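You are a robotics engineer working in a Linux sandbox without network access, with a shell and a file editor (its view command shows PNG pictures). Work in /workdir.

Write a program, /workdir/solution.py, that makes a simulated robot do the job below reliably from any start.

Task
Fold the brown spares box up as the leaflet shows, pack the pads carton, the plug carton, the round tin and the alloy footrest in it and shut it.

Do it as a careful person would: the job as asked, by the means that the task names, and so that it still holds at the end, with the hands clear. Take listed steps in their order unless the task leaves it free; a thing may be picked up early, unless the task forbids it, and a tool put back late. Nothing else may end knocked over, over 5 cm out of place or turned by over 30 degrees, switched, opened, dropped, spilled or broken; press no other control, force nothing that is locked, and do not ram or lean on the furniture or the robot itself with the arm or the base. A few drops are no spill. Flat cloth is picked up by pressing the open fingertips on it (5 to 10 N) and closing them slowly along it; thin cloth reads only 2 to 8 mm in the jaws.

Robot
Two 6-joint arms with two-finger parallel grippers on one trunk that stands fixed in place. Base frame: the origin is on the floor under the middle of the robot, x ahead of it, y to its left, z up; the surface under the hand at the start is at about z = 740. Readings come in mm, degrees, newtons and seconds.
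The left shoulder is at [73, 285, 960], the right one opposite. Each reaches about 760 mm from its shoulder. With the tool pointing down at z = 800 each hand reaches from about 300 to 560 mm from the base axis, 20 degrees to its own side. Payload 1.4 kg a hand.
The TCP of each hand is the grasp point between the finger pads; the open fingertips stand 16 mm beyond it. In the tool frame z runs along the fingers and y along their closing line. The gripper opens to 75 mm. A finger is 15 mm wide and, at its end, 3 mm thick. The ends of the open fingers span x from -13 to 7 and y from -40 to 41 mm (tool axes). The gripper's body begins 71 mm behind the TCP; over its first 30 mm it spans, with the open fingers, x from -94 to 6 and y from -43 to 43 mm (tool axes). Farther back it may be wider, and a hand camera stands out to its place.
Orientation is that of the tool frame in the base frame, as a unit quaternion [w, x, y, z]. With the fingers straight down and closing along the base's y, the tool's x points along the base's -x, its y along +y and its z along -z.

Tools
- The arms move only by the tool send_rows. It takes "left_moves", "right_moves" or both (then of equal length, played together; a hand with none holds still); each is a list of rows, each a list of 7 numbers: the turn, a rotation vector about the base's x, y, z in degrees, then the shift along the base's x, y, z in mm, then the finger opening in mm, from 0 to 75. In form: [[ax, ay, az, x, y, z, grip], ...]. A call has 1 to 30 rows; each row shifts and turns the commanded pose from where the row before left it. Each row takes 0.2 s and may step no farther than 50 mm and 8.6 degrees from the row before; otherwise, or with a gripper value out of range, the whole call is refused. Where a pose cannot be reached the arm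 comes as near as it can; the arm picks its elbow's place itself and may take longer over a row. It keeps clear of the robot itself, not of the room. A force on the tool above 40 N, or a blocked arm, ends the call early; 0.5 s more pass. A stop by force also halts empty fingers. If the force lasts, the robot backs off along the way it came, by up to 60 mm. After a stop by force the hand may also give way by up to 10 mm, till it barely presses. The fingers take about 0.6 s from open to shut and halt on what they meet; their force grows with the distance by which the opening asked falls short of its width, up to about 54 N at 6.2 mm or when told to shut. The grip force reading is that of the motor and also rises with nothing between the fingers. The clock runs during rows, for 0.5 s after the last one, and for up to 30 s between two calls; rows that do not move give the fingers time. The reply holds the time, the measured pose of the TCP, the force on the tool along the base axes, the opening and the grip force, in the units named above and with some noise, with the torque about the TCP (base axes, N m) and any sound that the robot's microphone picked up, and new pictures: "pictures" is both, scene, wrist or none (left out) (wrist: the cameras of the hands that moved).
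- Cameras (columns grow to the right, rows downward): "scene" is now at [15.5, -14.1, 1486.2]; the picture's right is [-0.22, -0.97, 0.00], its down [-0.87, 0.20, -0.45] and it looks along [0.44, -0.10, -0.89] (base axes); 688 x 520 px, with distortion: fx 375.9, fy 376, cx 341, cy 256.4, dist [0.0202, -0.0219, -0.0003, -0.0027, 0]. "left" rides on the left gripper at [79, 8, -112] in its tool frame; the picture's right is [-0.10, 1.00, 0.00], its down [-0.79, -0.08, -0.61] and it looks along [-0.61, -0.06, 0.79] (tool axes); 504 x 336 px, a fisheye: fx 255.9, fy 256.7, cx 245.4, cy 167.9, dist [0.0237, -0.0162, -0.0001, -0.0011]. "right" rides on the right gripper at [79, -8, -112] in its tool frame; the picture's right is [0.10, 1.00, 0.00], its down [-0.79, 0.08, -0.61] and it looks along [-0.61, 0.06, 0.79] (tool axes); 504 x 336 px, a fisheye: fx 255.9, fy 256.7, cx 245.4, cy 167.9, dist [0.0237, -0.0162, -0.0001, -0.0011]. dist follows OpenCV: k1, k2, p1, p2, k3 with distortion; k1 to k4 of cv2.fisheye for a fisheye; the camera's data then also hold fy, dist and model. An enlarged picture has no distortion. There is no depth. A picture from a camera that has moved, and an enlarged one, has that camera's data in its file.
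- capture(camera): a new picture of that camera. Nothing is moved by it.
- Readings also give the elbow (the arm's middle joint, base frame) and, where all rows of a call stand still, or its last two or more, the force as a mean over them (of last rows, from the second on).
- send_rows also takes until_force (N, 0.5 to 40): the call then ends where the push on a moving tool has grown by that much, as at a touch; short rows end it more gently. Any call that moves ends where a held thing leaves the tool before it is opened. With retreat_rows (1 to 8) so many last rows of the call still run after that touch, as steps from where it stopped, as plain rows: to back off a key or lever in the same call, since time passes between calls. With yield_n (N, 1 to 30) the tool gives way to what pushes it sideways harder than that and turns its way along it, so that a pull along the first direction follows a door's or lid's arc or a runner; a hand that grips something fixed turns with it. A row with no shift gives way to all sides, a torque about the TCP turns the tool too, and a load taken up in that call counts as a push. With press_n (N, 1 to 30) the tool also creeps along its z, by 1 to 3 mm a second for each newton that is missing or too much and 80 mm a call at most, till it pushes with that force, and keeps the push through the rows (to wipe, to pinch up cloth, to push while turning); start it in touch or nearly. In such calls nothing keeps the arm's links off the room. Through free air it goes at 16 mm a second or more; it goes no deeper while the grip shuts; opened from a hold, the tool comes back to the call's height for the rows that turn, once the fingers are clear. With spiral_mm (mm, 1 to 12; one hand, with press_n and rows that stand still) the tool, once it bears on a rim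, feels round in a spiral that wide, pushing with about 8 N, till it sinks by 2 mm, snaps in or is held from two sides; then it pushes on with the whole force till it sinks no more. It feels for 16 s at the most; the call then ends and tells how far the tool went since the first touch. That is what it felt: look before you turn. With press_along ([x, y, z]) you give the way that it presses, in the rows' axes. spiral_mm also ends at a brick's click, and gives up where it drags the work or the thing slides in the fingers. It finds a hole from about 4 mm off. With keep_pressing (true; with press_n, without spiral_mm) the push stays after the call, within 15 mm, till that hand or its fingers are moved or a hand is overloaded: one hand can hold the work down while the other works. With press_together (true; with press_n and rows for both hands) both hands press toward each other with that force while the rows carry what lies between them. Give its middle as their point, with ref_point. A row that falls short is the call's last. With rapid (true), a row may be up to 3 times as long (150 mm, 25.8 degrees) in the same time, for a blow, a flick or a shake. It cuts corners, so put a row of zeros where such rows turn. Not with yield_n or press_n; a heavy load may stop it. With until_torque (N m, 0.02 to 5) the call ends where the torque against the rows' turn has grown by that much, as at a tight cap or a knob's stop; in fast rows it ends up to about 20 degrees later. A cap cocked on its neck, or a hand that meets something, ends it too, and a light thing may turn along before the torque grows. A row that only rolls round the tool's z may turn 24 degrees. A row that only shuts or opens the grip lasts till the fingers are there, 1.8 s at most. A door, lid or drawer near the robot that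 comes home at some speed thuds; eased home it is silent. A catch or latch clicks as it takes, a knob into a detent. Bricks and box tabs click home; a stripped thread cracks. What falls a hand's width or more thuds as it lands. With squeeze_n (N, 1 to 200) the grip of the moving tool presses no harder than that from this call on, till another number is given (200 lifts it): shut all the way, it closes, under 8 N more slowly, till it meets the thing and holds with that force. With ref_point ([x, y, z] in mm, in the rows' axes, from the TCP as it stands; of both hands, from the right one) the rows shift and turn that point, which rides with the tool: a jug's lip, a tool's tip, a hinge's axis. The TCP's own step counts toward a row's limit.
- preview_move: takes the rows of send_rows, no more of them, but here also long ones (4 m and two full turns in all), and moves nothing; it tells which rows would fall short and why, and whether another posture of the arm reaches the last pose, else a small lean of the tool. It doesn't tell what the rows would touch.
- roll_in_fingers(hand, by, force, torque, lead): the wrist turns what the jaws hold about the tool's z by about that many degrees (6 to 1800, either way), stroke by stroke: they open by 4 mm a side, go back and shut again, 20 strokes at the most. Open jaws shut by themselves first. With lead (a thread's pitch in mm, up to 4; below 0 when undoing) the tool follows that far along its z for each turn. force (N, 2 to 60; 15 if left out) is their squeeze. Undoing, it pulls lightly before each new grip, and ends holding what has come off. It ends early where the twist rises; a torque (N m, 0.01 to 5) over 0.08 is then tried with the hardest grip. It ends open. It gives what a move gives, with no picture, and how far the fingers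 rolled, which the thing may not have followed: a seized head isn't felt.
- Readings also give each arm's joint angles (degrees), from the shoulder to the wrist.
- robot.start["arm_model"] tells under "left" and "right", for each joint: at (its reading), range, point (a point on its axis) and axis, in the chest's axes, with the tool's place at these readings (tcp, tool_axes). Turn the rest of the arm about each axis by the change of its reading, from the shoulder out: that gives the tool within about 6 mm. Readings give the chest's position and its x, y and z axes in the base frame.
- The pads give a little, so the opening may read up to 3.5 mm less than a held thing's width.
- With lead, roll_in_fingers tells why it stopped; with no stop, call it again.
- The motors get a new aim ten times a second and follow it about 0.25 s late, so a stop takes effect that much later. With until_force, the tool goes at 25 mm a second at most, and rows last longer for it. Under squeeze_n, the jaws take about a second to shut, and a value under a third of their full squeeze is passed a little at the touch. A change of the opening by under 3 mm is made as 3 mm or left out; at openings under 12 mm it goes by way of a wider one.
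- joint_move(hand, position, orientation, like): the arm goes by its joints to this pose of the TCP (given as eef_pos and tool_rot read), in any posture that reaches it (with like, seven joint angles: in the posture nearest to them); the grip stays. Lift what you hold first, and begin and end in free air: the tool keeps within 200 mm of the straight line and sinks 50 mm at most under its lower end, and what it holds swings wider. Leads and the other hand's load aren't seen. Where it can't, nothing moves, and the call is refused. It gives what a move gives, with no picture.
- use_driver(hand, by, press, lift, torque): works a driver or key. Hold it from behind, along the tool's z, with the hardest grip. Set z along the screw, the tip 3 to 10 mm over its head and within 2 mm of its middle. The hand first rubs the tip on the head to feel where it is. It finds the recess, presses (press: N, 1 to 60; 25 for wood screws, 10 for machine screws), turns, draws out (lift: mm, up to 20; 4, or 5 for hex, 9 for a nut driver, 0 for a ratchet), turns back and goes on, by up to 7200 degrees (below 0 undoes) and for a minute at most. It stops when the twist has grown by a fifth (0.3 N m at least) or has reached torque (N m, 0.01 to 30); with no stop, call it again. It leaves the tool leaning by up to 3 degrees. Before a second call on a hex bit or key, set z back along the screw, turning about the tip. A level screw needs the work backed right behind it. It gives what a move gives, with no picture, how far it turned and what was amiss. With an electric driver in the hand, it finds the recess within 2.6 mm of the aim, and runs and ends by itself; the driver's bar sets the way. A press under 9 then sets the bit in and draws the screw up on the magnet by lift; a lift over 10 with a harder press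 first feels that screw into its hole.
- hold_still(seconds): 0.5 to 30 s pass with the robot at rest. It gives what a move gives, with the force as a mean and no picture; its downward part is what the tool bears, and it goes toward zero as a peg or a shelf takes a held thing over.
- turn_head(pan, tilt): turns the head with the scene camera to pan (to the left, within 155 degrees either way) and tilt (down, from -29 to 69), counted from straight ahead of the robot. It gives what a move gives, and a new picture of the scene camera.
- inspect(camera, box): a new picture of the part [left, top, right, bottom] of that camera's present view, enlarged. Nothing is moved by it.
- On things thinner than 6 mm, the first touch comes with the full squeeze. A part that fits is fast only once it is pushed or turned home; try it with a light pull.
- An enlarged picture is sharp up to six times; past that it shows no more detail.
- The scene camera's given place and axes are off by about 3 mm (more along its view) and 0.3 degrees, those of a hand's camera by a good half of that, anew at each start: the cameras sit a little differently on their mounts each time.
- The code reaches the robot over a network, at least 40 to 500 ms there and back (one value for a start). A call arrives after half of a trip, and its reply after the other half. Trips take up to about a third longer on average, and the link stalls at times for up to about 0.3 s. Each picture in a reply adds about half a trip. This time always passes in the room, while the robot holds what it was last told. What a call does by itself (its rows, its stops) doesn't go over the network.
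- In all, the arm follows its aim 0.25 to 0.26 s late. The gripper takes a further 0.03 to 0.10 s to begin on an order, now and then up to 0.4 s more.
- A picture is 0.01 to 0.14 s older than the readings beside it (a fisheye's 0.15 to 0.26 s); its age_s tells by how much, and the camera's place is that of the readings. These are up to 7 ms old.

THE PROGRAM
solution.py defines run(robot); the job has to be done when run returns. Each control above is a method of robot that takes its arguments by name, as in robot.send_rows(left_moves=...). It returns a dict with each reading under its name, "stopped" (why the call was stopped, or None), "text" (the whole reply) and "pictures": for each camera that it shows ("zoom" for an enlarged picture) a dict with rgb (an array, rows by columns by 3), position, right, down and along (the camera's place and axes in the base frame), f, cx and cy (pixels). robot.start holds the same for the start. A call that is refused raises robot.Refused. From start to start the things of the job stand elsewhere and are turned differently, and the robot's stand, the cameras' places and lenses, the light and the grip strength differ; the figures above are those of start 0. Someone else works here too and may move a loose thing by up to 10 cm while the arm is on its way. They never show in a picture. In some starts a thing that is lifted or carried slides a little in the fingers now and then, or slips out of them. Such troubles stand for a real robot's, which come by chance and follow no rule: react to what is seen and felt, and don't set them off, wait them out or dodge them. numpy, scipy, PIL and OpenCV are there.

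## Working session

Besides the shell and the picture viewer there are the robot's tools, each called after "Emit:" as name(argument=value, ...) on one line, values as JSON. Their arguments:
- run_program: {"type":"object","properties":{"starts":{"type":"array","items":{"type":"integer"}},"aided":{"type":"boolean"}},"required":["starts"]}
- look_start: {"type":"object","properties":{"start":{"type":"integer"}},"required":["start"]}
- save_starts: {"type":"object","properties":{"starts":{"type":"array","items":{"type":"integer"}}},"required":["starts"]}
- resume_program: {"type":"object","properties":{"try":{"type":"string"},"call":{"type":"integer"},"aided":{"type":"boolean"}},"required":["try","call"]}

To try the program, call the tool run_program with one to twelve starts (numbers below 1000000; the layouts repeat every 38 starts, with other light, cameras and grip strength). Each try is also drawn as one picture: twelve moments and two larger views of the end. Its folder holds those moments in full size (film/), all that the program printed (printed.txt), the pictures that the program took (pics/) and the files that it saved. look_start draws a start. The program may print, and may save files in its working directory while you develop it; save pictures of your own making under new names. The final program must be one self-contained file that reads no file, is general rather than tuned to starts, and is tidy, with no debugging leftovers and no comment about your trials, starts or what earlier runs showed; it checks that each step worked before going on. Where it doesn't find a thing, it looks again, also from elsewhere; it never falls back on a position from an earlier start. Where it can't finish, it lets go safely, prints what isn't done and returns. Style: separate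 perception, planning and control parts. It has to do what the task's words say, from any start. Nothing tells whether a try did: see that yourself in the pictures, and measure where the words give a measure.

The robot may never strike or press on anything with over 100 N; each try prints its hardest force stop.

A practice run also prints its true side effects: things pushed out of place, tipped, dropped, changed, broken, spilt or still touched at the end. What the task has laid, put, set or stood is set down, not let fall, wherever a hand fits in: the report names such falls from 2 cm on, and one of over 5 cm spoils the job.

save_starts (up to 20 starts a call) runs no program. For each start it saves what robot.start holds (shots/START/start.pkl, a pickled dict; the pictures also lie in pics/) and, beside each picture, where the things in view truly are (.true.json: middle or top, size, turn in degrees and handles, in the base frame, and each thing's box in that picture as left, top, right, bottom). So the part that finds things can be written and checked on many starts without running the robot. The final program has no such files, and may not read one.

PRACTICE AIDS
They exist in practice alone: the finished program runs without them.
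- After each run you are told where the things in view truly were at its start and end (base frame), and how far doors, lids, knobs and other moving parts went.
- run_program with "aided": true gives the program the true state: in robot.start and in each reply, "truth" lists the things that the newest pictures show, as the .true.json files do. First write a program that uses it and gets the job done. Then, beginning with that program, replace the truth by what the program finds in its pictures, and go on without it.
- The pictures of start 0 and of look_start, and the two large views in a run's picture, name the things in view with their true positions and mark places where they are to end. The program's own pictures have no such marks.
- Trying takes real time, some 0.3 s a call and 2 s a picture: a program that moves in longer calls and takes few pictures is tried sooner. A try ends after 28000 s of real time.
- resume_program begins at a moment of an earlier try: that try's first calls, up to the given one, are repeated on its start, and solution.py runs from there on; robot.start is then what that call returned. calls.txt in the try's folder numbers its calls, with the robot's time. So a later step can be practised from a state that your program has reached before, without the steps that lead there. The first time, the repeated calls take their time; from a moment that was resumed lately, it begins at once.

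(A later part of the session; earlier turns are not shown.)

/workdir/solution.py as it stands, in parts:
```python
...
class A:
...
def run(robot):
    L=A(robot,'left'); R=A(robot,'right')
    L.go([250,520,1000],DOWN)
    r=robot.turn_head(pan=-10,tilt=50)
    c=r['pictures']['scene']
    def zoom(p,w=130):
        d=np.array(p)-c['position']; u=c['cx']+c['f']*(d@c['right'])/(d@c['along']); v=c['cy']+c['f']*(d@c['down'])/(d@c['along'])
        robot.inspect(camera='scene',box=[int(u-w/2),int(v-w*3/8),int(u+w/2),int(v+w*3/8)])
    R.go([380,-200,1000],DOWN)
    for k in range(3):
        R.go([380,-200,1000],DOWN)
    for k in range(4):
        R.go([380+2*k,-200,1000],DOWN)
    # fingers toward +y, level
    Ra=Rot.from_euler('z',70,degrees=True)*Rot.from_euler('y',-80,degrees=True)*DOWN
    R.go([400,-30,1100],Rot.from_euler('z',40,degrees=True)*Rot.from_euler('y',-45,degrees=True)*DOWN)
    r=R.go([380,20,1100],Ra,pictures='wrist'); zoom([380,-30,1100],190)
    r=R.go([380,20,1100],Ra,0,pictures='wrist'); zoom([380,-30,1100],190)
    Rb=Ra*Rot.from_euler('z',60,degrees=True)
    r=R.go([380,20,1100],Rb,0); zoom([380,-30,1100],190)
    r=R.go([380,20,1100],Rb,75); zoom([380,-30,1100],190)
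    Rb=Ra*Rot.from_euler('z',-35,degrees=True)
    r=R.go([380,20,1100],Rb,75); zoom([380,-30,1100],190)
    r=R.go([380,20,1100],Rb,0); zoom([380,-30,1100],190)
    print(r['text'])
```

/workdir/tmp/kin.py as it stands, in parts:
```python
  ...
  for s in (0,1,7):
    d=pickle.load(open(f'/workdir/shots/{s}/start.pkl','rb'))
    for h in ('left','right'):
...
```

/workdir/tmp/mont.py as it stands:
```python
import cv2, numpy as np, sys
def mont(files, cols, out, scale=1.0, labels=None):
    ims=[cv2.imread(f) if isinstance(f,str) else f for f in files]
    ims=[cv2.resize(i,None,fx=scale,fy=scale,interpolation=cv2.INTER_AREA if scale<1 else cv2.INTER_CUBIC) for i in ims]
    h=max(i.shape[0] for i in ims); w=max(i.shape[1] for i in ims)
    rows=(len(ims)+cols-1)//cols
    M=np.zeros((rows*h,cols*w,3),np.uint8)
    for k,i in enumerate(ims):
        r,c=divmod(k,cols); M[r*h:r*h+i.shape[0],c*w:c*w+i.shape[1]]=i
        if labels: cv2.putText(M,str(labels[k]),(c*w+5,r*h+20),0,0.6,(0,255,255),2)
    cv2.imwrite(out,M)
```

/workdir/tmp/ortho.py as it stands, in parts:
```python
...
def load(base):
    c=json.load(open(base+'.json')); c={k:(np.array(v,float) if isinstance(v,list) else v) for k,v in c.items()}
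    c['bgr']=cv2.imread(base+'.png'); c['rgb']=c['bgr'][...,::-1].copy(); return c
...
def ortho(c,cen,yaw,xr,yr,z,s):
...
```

Emit:
run_program(starts=[7])

```text
start 7: the program ran to its end; ended at 41 s after 23 calls; force stops 0; side effects: none; picture: runs/005_start7/film.png
truly, at the start (base frame, mm): brown spares box middle [436.0, 144.0, 741.0], turned -5.0 degrees; pads carton middle [523.0, -240.0, 750.0], turned 156.0 degrees; brown spares box inside top [436.0, 146.0, 743.0], turned -5.0 degrees; plug carton middle [558.0, -116.0, 750.0], turned 81.0 degrees; round tin middle [422.0, -156.0, 750.0], turned -177.0 degrees; alloy footrest middle [232.0, -233.0, 750.0], turned -169.0 degrees; brown spares box left side middle [318.0, 154.0, 741.0], turned to 0.0 degrees (shut 90.0, open 0.0); brown spares box left front ear middle [309.0, 42.0, 741.0], turned to -0.0 degrees (shut 90.0, open 0.0); brown spares box front wall middle [427.0, 31.0, 741.0], turned to -0.0 degrees (shut 90.0, open 0.0); brown spares box wall top middle [425.0, 2.0, 741.0], turned to -0.0 degrees (shut 90.0, open 0.0); brown spares box inner wall middle [422.0, -28.0, 741.0], turned to -0.0 degrees (shut 90.0, open 0.0); brown spares box left back ear middle [328.0, 266.0, 741.0], turned to 0.0 degrees (shut 90.0, open 0.0); brown spares box back wall middle [445.0, 257.0, 741.0], turned to -0.0 degrees (shut 90.0, open 0.0); brown spares box right side middle [554.0, 135.0, 741.0], turned to 0.0 degrees (shut 90.0, open 0.0); brown spares box right front ear middle [545.0, 23.0, 741.0], turned to -0.0 degrees (shut 90.0, open 0.0); brown spares box left lid wing middle [347.0, 377.0, 741.0], turned to 0.0 degrees (shut 90.0, open 0.0)
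truly, at the end (base frame, mm): brown spares box middle [436.0, 144.0, 741.0], turned -5.0 degrees; pads carton middle [523.0, -240.0, 750.0], turned 156.0 degrees; brown spares box inside top [436.0, 146.0, 743.0], turned -5.0 degrees; plug carton middle [558.0, -116.0, 750.0], turned 81.0 degrees; round tin middle [422.0, -156.0, 750.0], turned -177.0 degrees; alloy footrest middle [232.0, -233.0, 750.0], turned -169.0 degrees; brown spares box left lid wing middle [347.0, 377.0, 741.0], turned to 0.0 degrees (shut 90.0, open 0.0); brown spares box wall top middle [425.0, 2.0, 741.0], turned to -0.0 degrees (shut 90.0, open 0.0); brown spares box front wall middle [427.0, 31.0, 741.0], turned to -0.0 degrees (shut 90.0, open 0.0); brown spares box inner wall middle [422.0, -28.0, 741.0], turned to -0.0 degrees (shut 90.0, open 0.0); brown spares box left front ear middle [309.0, 42.0, 741.0], turned to -0.0 degrees (shut 90.0, open 0.0); brown spares box lid flap middle [462.0, 468.0, 741.0], turned to 0.0 degrees (shut 90.0, open 0.0); brown spares box left side middle [318.0, 154.0, 741.0], turned to 0.0 degrees (shut 90.0, open 0.0); brown spares box right front ear middle [545.0, 23.0, 741.0], turned to -0.0 degrees (shut 90.0, open 0.0); brown spares box lid middle [454.0, 365.0, 741.0], turned to 0.0 degrees (shut 90.0, open 0.0); brown spares box left back ear middle [328.0, 266.0, 741.0], turned to 0.0 degrees (shut 90.0, open 0.0)
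truly, parts that move: brown spares box left side turns from 90 (shut) to 0 (open) degrees: 0 at the start, 0 to 0 on the way, 0 at the end; brown spares box left front ear turns from 90 (shut) to 0 (open) degrees: -0 at the start, -0 to -0 on the way, -0 at the end; brown spares box front wall turns from 90 (shut) to 0 (open) degrees: -0 at the start, -0 to -0 on the way, -0 at the end; brown spares box wall top turns from 90 (shut) to 0 (open) degrees: -0 at the start, -0 to -0 on the way, -0 at the end; brown spares box inner wall turns from 90 (shut) to 0 (open) degrees: -0 at the start, -0 to -0 on the way, -0 at the end; brown spares box left back ear turns from 90 (shut) to 0 (open) degrees: 0 at the start, 0 to 0 on the way, 0 at the end; brown spares box back wall turns from 90 (shut) to 0 (open) degrees: -0 at the start, -0 to -0 on the way, -0 at the end; brown spares box right side turns from 90 (shut) to 0 (open) degrees: 0 at the start, 0 to 0 on the way, 0 at the end
 -> [-0.5 -0.7  3.6] [ 0.8 -0.5  0.2] [-6.5, -2.7, -3.6] [15.1, 23.5, 0.0, 70.6, 85.2, 89.4, 14.9] None
right [ 380. -200. 1000.] -> [-0.4 -0.6  3.6] [ 0.8 -0.5  0.2] [-7.0, -2.2, -3.4] [15.1, 23.5, 0.0, 70.6, 85.2, 89.4, 14.9] None
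right [ 380. -200. 1000.] -> [-0.4 -0.5  3.6] [ 0.8 -0.5  0.2] [-6.7, -2.4, -3.3] [15.1, 23.5, 0.0, 70.6, 85.2, 89.4, 14.9] None
right [ 382. -200. 1000.] -> [-1.   0.   2.8] [ 0.7 -0.5  0.2] [-8.5, -2.6, -3.9] [15.0, 24.1, 0.0, 70.1, 85.4, 89.4, 14.9] None
right [ 384. -200. 1000.] -> [-0.7  0.   2.6] [ 0.8 -0.6  0.1] [-8.1, -2.0, -4.0] [15.0, 24.5, 0.0, 69.5, 85.3, 89.4, 14.9] None
right [ 386. -200. 1000.] -> [0.1 0.4 1.6] [ 0.8 -0.6  0.1] [-8.1, -1.3, -4.5] [14.9, 25.0, 0.0, 68.9, 85.3, 89.4, 14.8] None
right [ 400.  -30. 1100.] -> [ 1.4 -1.5 -6. ] [-0.7  1.  -1.1] [5.7, 3.9, 5.4] [38.0, 8.7, 0.0, 77.3, 50.3, 89.3, -0.6] None
right [ 380.   20. 1100.] -> [ 2.9  0.8 -5.4] [-0.9  1.1 -0.7] [3.2, 2.9, 2.3] [33.1, -4.3, 0.0, 116.2, -8.1, 54.4, -7.4] None
right [ 380.   20. 1100.] -> [ 3.2  0.8 -4.3] [-0.6  0.8 -0.7] [5.1, 3.4, 2.3] [33.1, -4.4, 0.0, 116.3, -8.5, 54.4, -7.4] None
right [ 380.   20. 1100.] -> [-1.6 -0.4  1.1] [-0.3 -0.2 -0.4] [-2.8, 0.2, 1.3] [27.7, -0.4, 0.0, 116.5, -12.5, 49.0, 50.6] None
right [ 380.   20. 1100.] -> [-1.5 -0.4  2. ] [-0.2 -0.3 -0.4] [-3.2, -0.3, 0.7] [27.7, -0.3, 0.0, 116.5, -12.8, 48.9, 50.8] None
right [ 380.   20. 1100.] -> [ 2.6  0.7 -4.9] [-0.3  1.8  0.2] [5.5, 2.8, 2.3] [36.2, -7.3, 0.0, 120.8, -10.3, 56.4, -40.7] None
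right [ 380.   20. 1100.] -> [ 2.6  0.7 -4.9] [-0.5  1.5  0.3] [4.8, 2.3, 1.3] [36.2, -7.3, 0.0, 120.8, -10.4, 56.4, -41.1] None
t: 40.7
left_eef_pos: [249.4, 519.1, 1000.5]
left_tool_rot: [0.003, -0.005, 1.0, 0.003]
left_ft_force: [-1.7, -2.9, -1.9]
left_mean force: [-2.53, -3.14, -1.83]
left_moment: [0.05, -0.05, 0.01]
left_opening: 75.0
left_finger_force: 0.1
left_joint angles: [-43.2, 10.2, 0.0, 88.8, 80.5, 90.0, -42.7]
left_elbow: [108.0, 346.1, 1220.1]
right_eef_pos: [382.6, 20.7, 1095.1]
right_tool_rot: [-0.604, 0.609, -0.473, -0.201]
right_ft_force: [4.8, 2.3, 1.3]
right_mean force: [5.38, 2.88, 1.8]
right_moment: [-0.02, 0.11, 0.02]
right_opening: 0.0
right_finger_force: 41.7
right_joint angles: [36.2, -7.3, 0.0, 120.8, -10.4, 56.4, -41.1]
right_elbow: [48.8, -308.0, 1222.0]
right joints allow a turn about the tool's z of: [160.0, -70.0]
chest position: [0.1, 0.1, 960.0]
chest axes: [[1.0, 0.0, 0.0], [0.0, 1.0, 0.0], [0.0, 0.0, 1.0]]
head pan, tilt: [-10.0, 50.1]
```

```bash
cd /workdir; ls runs/005_start7/pics/*.png; python3 -c "
import sys,glob; sys.path.insert(0,'tmp')
from mont import *
mont(sorted(glob.glob('runs/005_start7/pics/*zoom.png')),3,'tmp/m0.png',0.95)
mont(sorted(glob.glob('runs/005_start7/pics/*right.png'))[1:],2,'tmp/m1.png',1.5)
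"
```

```text
runs/005_start7/pics/000_left.png
runs/005_start7/pics/000_right.png
runs/005_start7/pics/000_scene.png
runs/005_start7/pics/002_scene.png
runs/005_start7/pics/014_right.png
runs/005_start7/pics/016_zoom.png
runs/005_start7/pics/017_right.png
runs/005_start7/pics/018_zoom.png
runs/005_start7/pics/021_zoom.png
runs/005_start7/pics/023_zoom.png
runs/005_start7/pics/026_zoom.png
runs/005_start7/pics/028_zoom.png
```

View /workdir/tmp/m0.png

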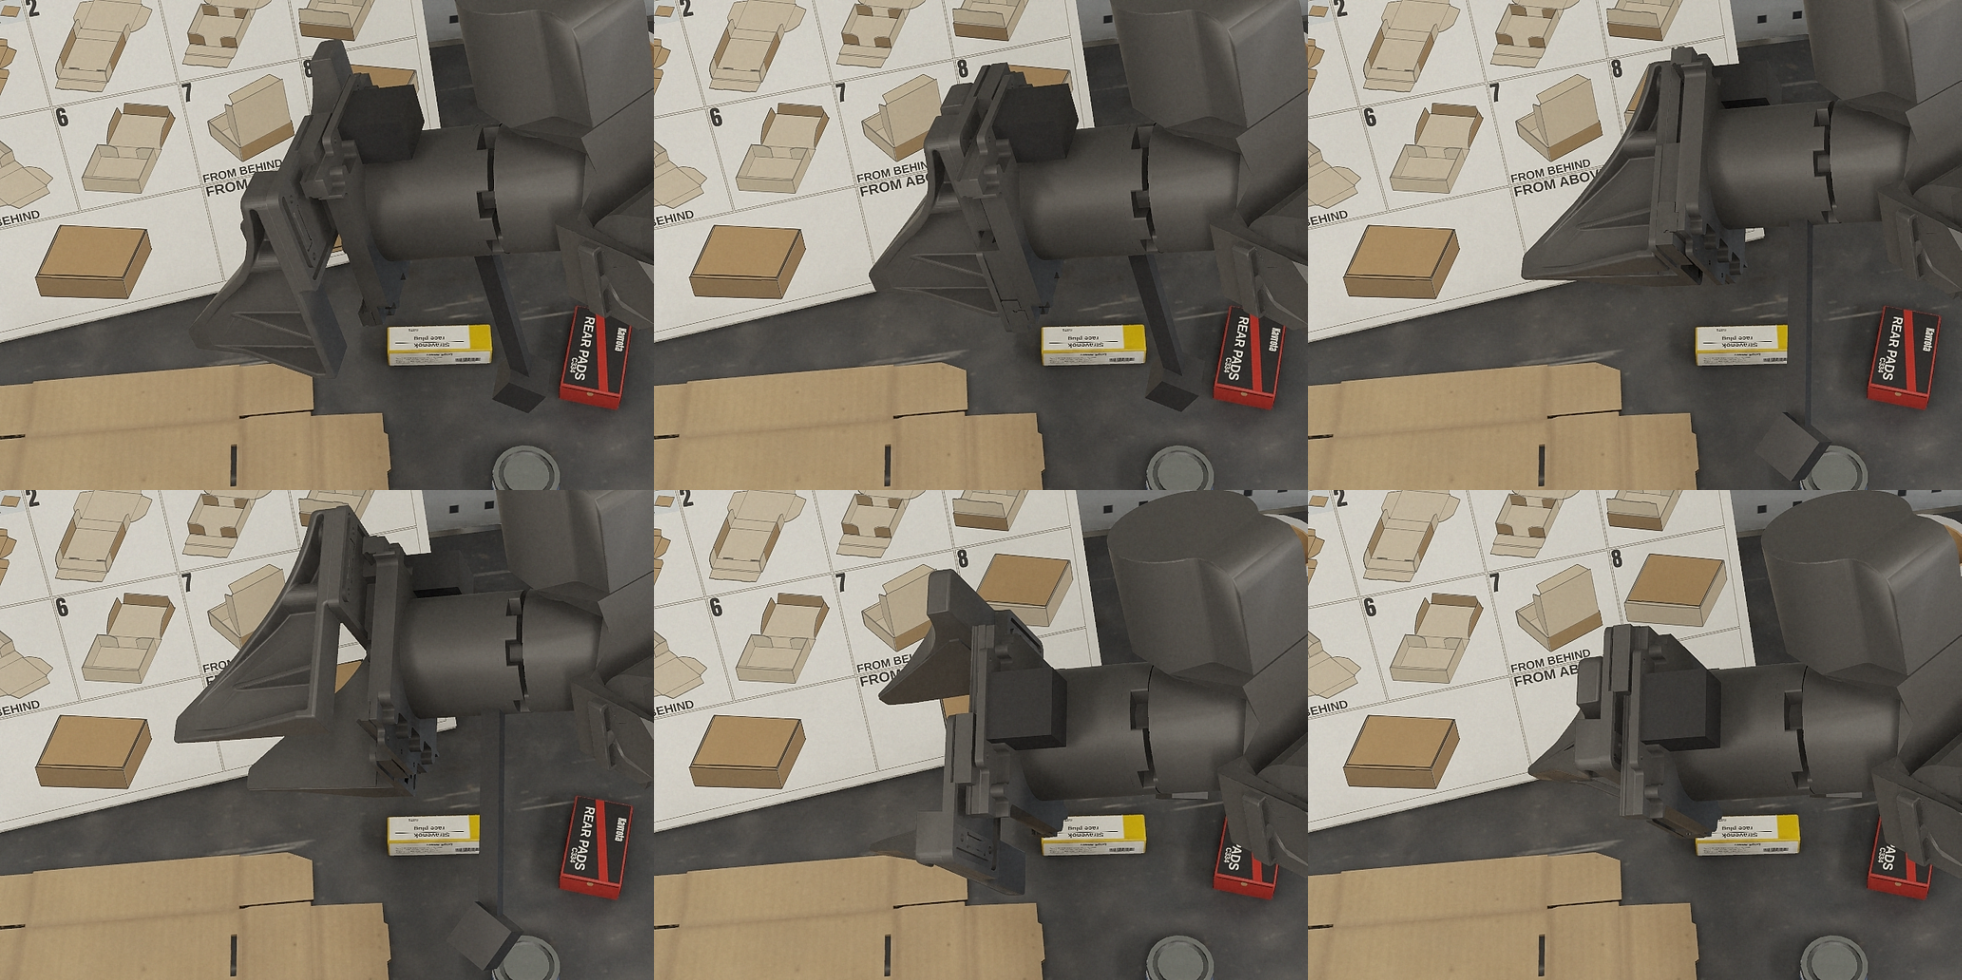

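View /workdir/tmp/m1.png

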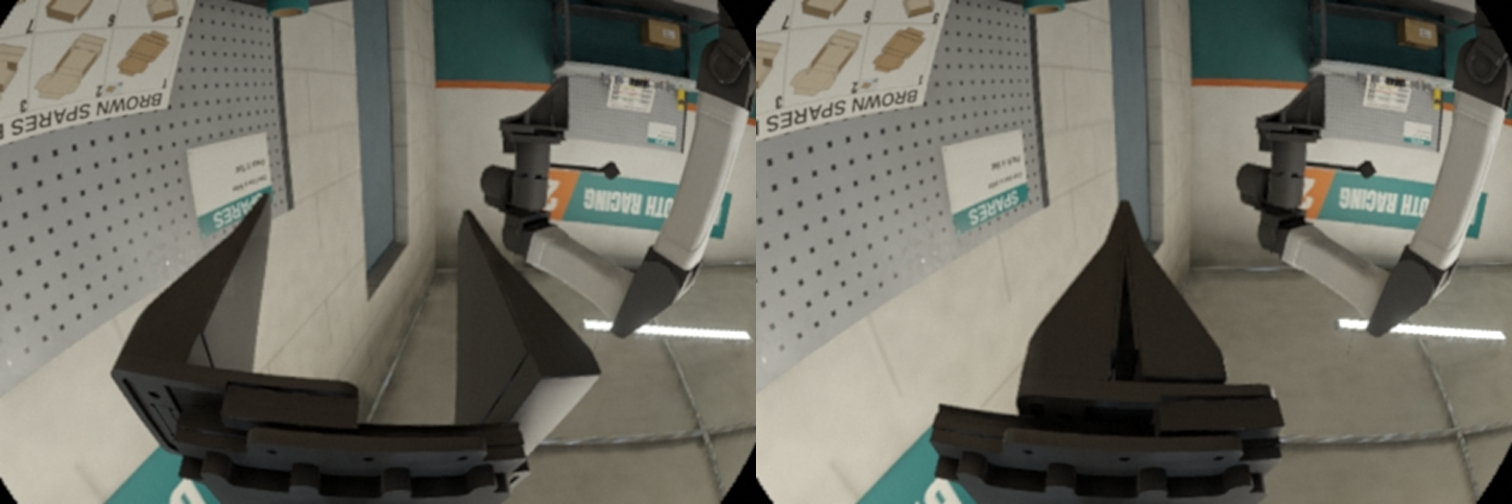

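```bash
cd /workdir; python3 - <<'E'
import sys; sys.path.insert(0,'/workdir/tmp')
from ortho import *
from mont import *
import pickle
ims=[]
for s in (0,11,18,28,33,37):
    c=load(f'/workdir/shots/{s}/pics/000_scene')
    im,ok=ortho(c,(0,0),0,(0,900),(-700,900),740,0.6)
    for y in range(-600,900,100):
        u=int((900-y)*0.6); cv2.line(im,(u,0),(u,8),(0,255,255)); cv2.putText(im,str(y),(u,20),0,0.35,(0,255,255))
    for x in range(0,900,100):
        v=int((900-x)*0.6); cv2.line(im,(0,v),(8,v),(0,255,255)); cv2.putText(im,str(x),(10,v),0,0.35,(0,255,255))
    ims.append(im)
mont(ims,2,'/workdir/tmp/m0.png',1.0)
for s in range(38):
    d=pickle.load(open(f'/workdir/shots/{s}/start.pkl','rb'))
    print(s,np.round(d['left_eef_pos']).astype(int),np.round(d['right_eef_pos']).astype(int),np.round(d['right_tool_rot'],1),d['head pan, tilt'],round(d['pictures']['scene']['f']),round(d['pictures']['left']['f']),d['chest position'][2]) if s%3==0 or s in(1,4,5) else 0
E
```

```text
0 [272  18 953] [ 296 -259 1019] [-0. -0.  1.  0.] [-12.9, 63.0] 376 256 960.1
1 [ 293  158 1002] [ 272 -448  996] [-0.  0.  1. -0.] [18.0, 68.8] 299 256 960.0
3 [324  86 951] [ 341 -197  951] [-0. -0.  1.  0.] [-0.3, 65.4] 326 256 960.0
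4 [313 116 996] [ 251 -478 1003] [ 0.  0.  1. -0.] [1.5, 62.9] 335 256 960.0
5 [ 291  163 1016] [ 281 -438 1012] [-0.  0.  1. -0.] [16.1, 54.2] 305 256 960.0
6 [290 166 977] [318 -98 952] [ 0. -0.  1.  0.] [5.6, 60.7] 345 256 959.9
9 [314 108 952] [ 286 -170 1016] [-0. -0.  1.  0.] [3.0, 64.1] 358 256 959.9
12 [310 129 976] [ 337 -203  950] [-0. -0.  1.  0.] [-13.0, 65.7] 348 256 959.8
15 [272  -1 953] [ 316 -365  951] [ 0. -0.  1. -0.] [-14.8, 58.3] 301 256 960.0
18 [ 322  300 1018] [ 384 -434  947] [ 0.  0.  1. -0.] [13.5, 57.0] 362 256 960.1
21 [267  63 978] [ 351 -178  951] [-0. -0.  1.  0.] [2.5, 65.4] 329 256 960.1
24 [ 303  141 1015] [ 361 -156  950] [-0. -0.  1.  0.] [6.0, 59.3] 354 256 959.8
27 [329 219 951] [ 357 -474  950] [ 0.  0.  1. -0.] [15.1, 66.8] 325 256 960.0
30 [339 200 951] [ 311 -115  982] [-0. -0.  1.  0.] [-1.1, 64.9] 309 256 960.0
33 [312 114 951] [ 240 -487  977] [-0.  0.  1. -0.] [2.6, 63.3] 311 256 959.8
36 [307 126 950] [ 337 -510  952] [ 0.  0.  1. -0.] [-0.7, 61.5] 333 256 959.9
```

View /workdir/tmp/m0.png

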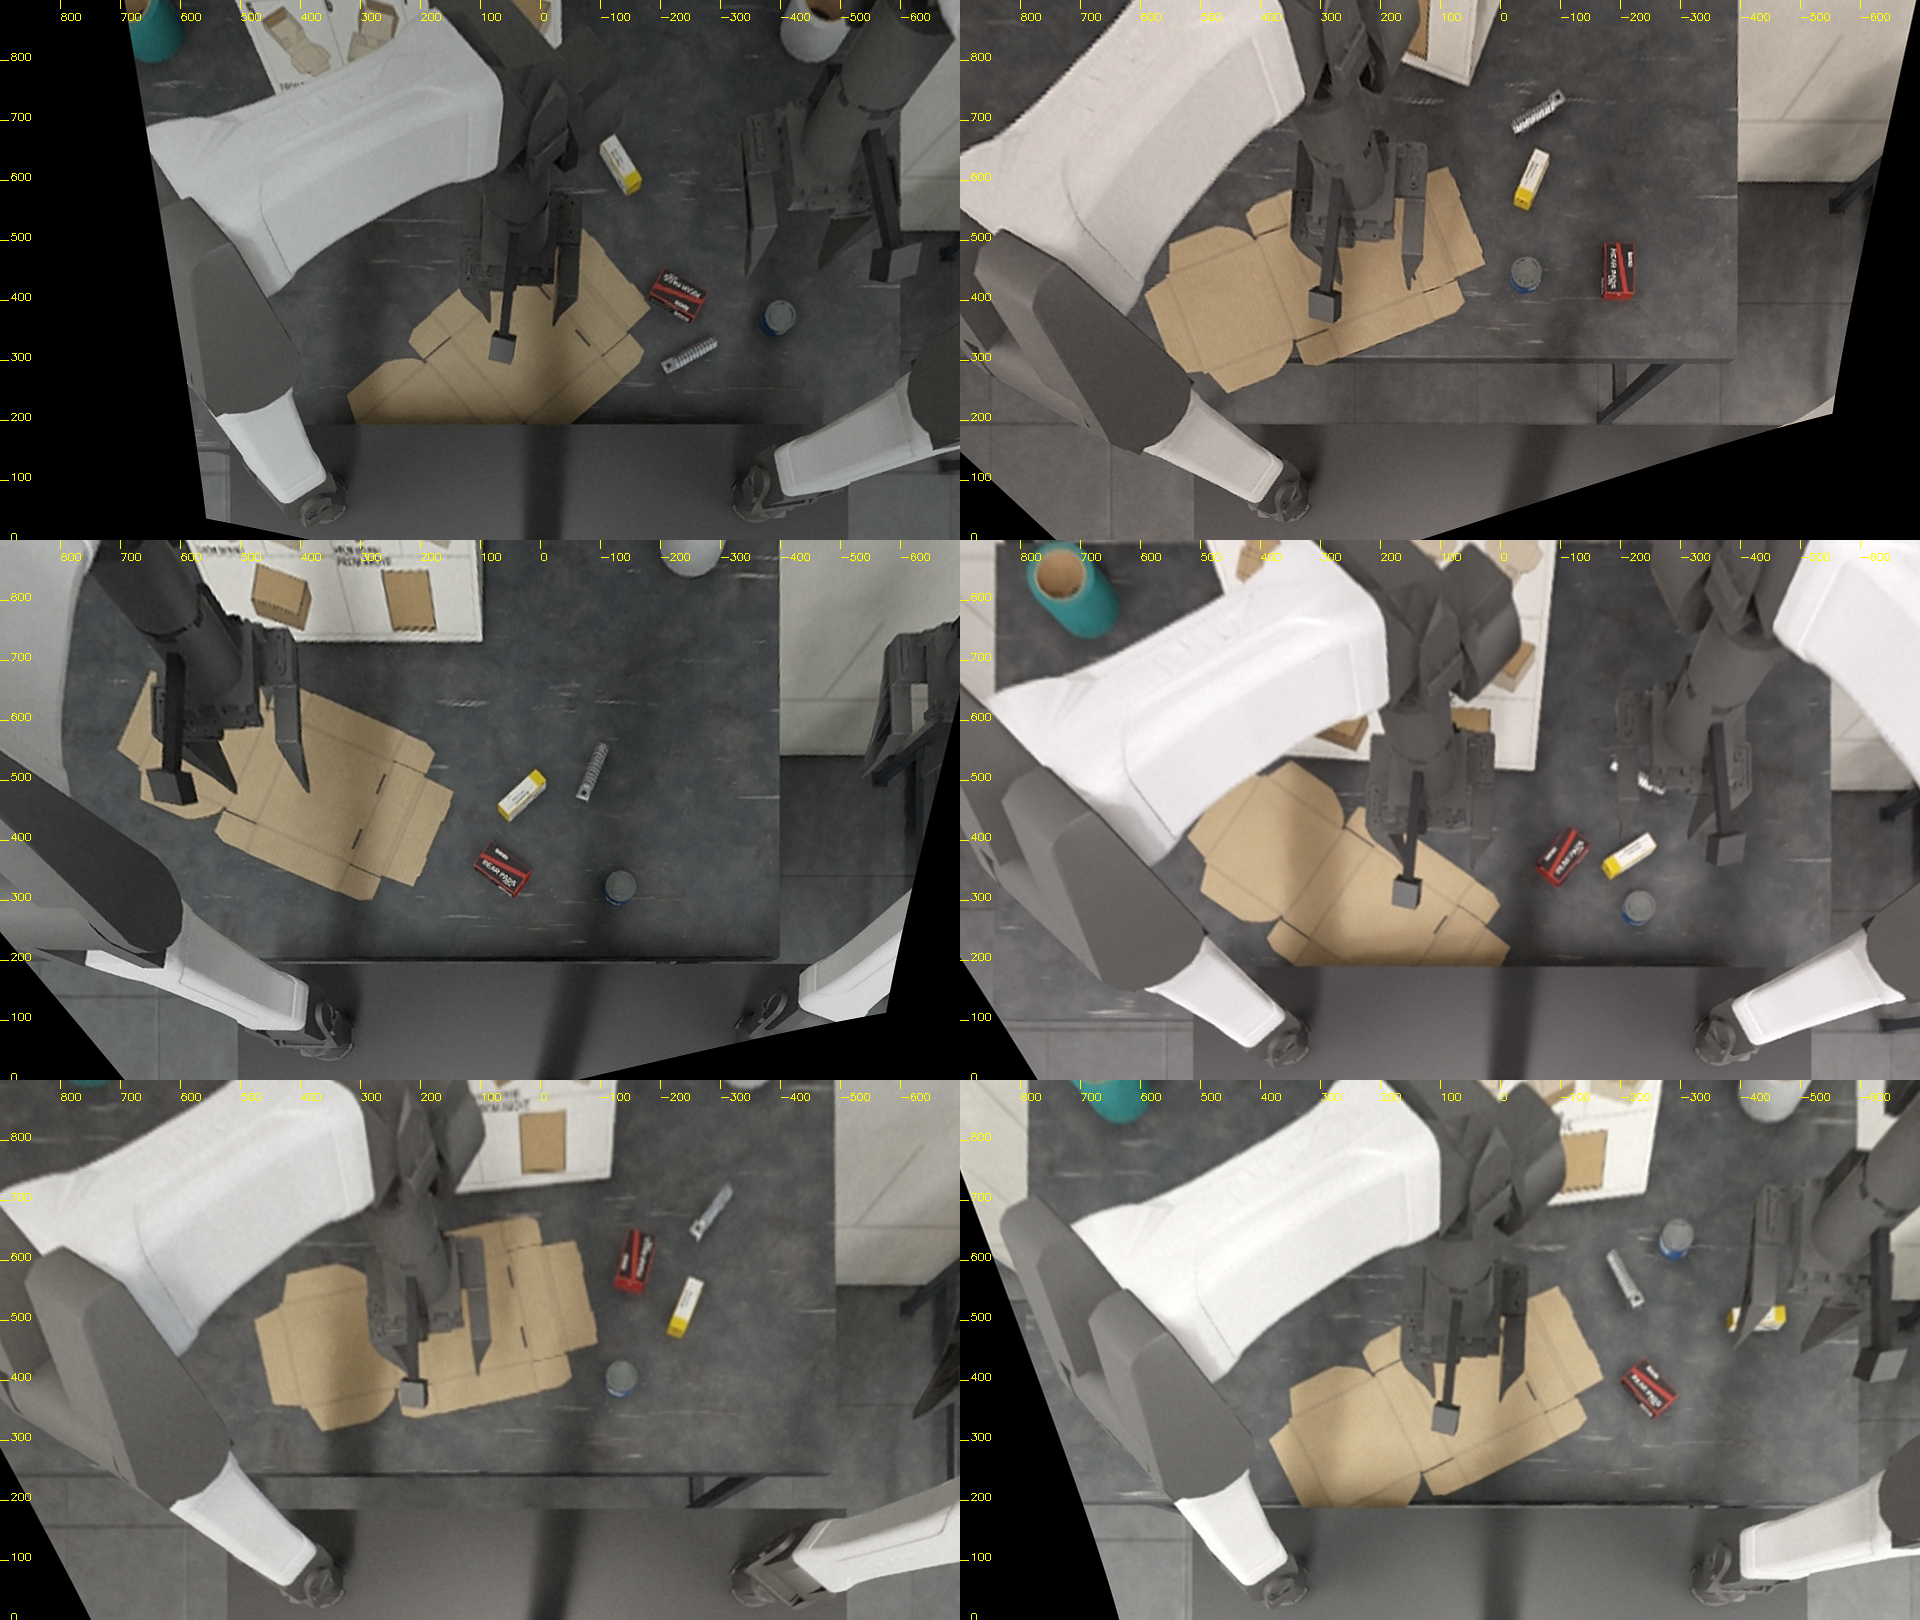

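```bash
cd /workdir; python3 - <<'E'
import sys; sys.path.insert(0,'/workdir/tmp')
from ortho import *
from mont import *
ims=[]
k=0.3
for s in range(38):
    c=load(f'/workdir/shots/{s}/pics/000_scene')
    im,ok=ortho(c,(0,0),0,(100,850),(-620,620),740,k)
    im=np.clip(im*1.4,0,255).astype(np.uint8)
    for x in range(200,850,100):
        v=int((850-x)*k); cv2.line(im,(im.shape[1]-8,v),(im.shape[1],v),(0,255,255)); cv2.putText(im,str(x//100),(im.shape[1]-18,v+3),0,0.3,(0,255,255))
    ims.append(im)
mont(ims,5,'/workdir/tmp/m0.png',1.0,list(range(38)))
E
```

```text
(no output)
```

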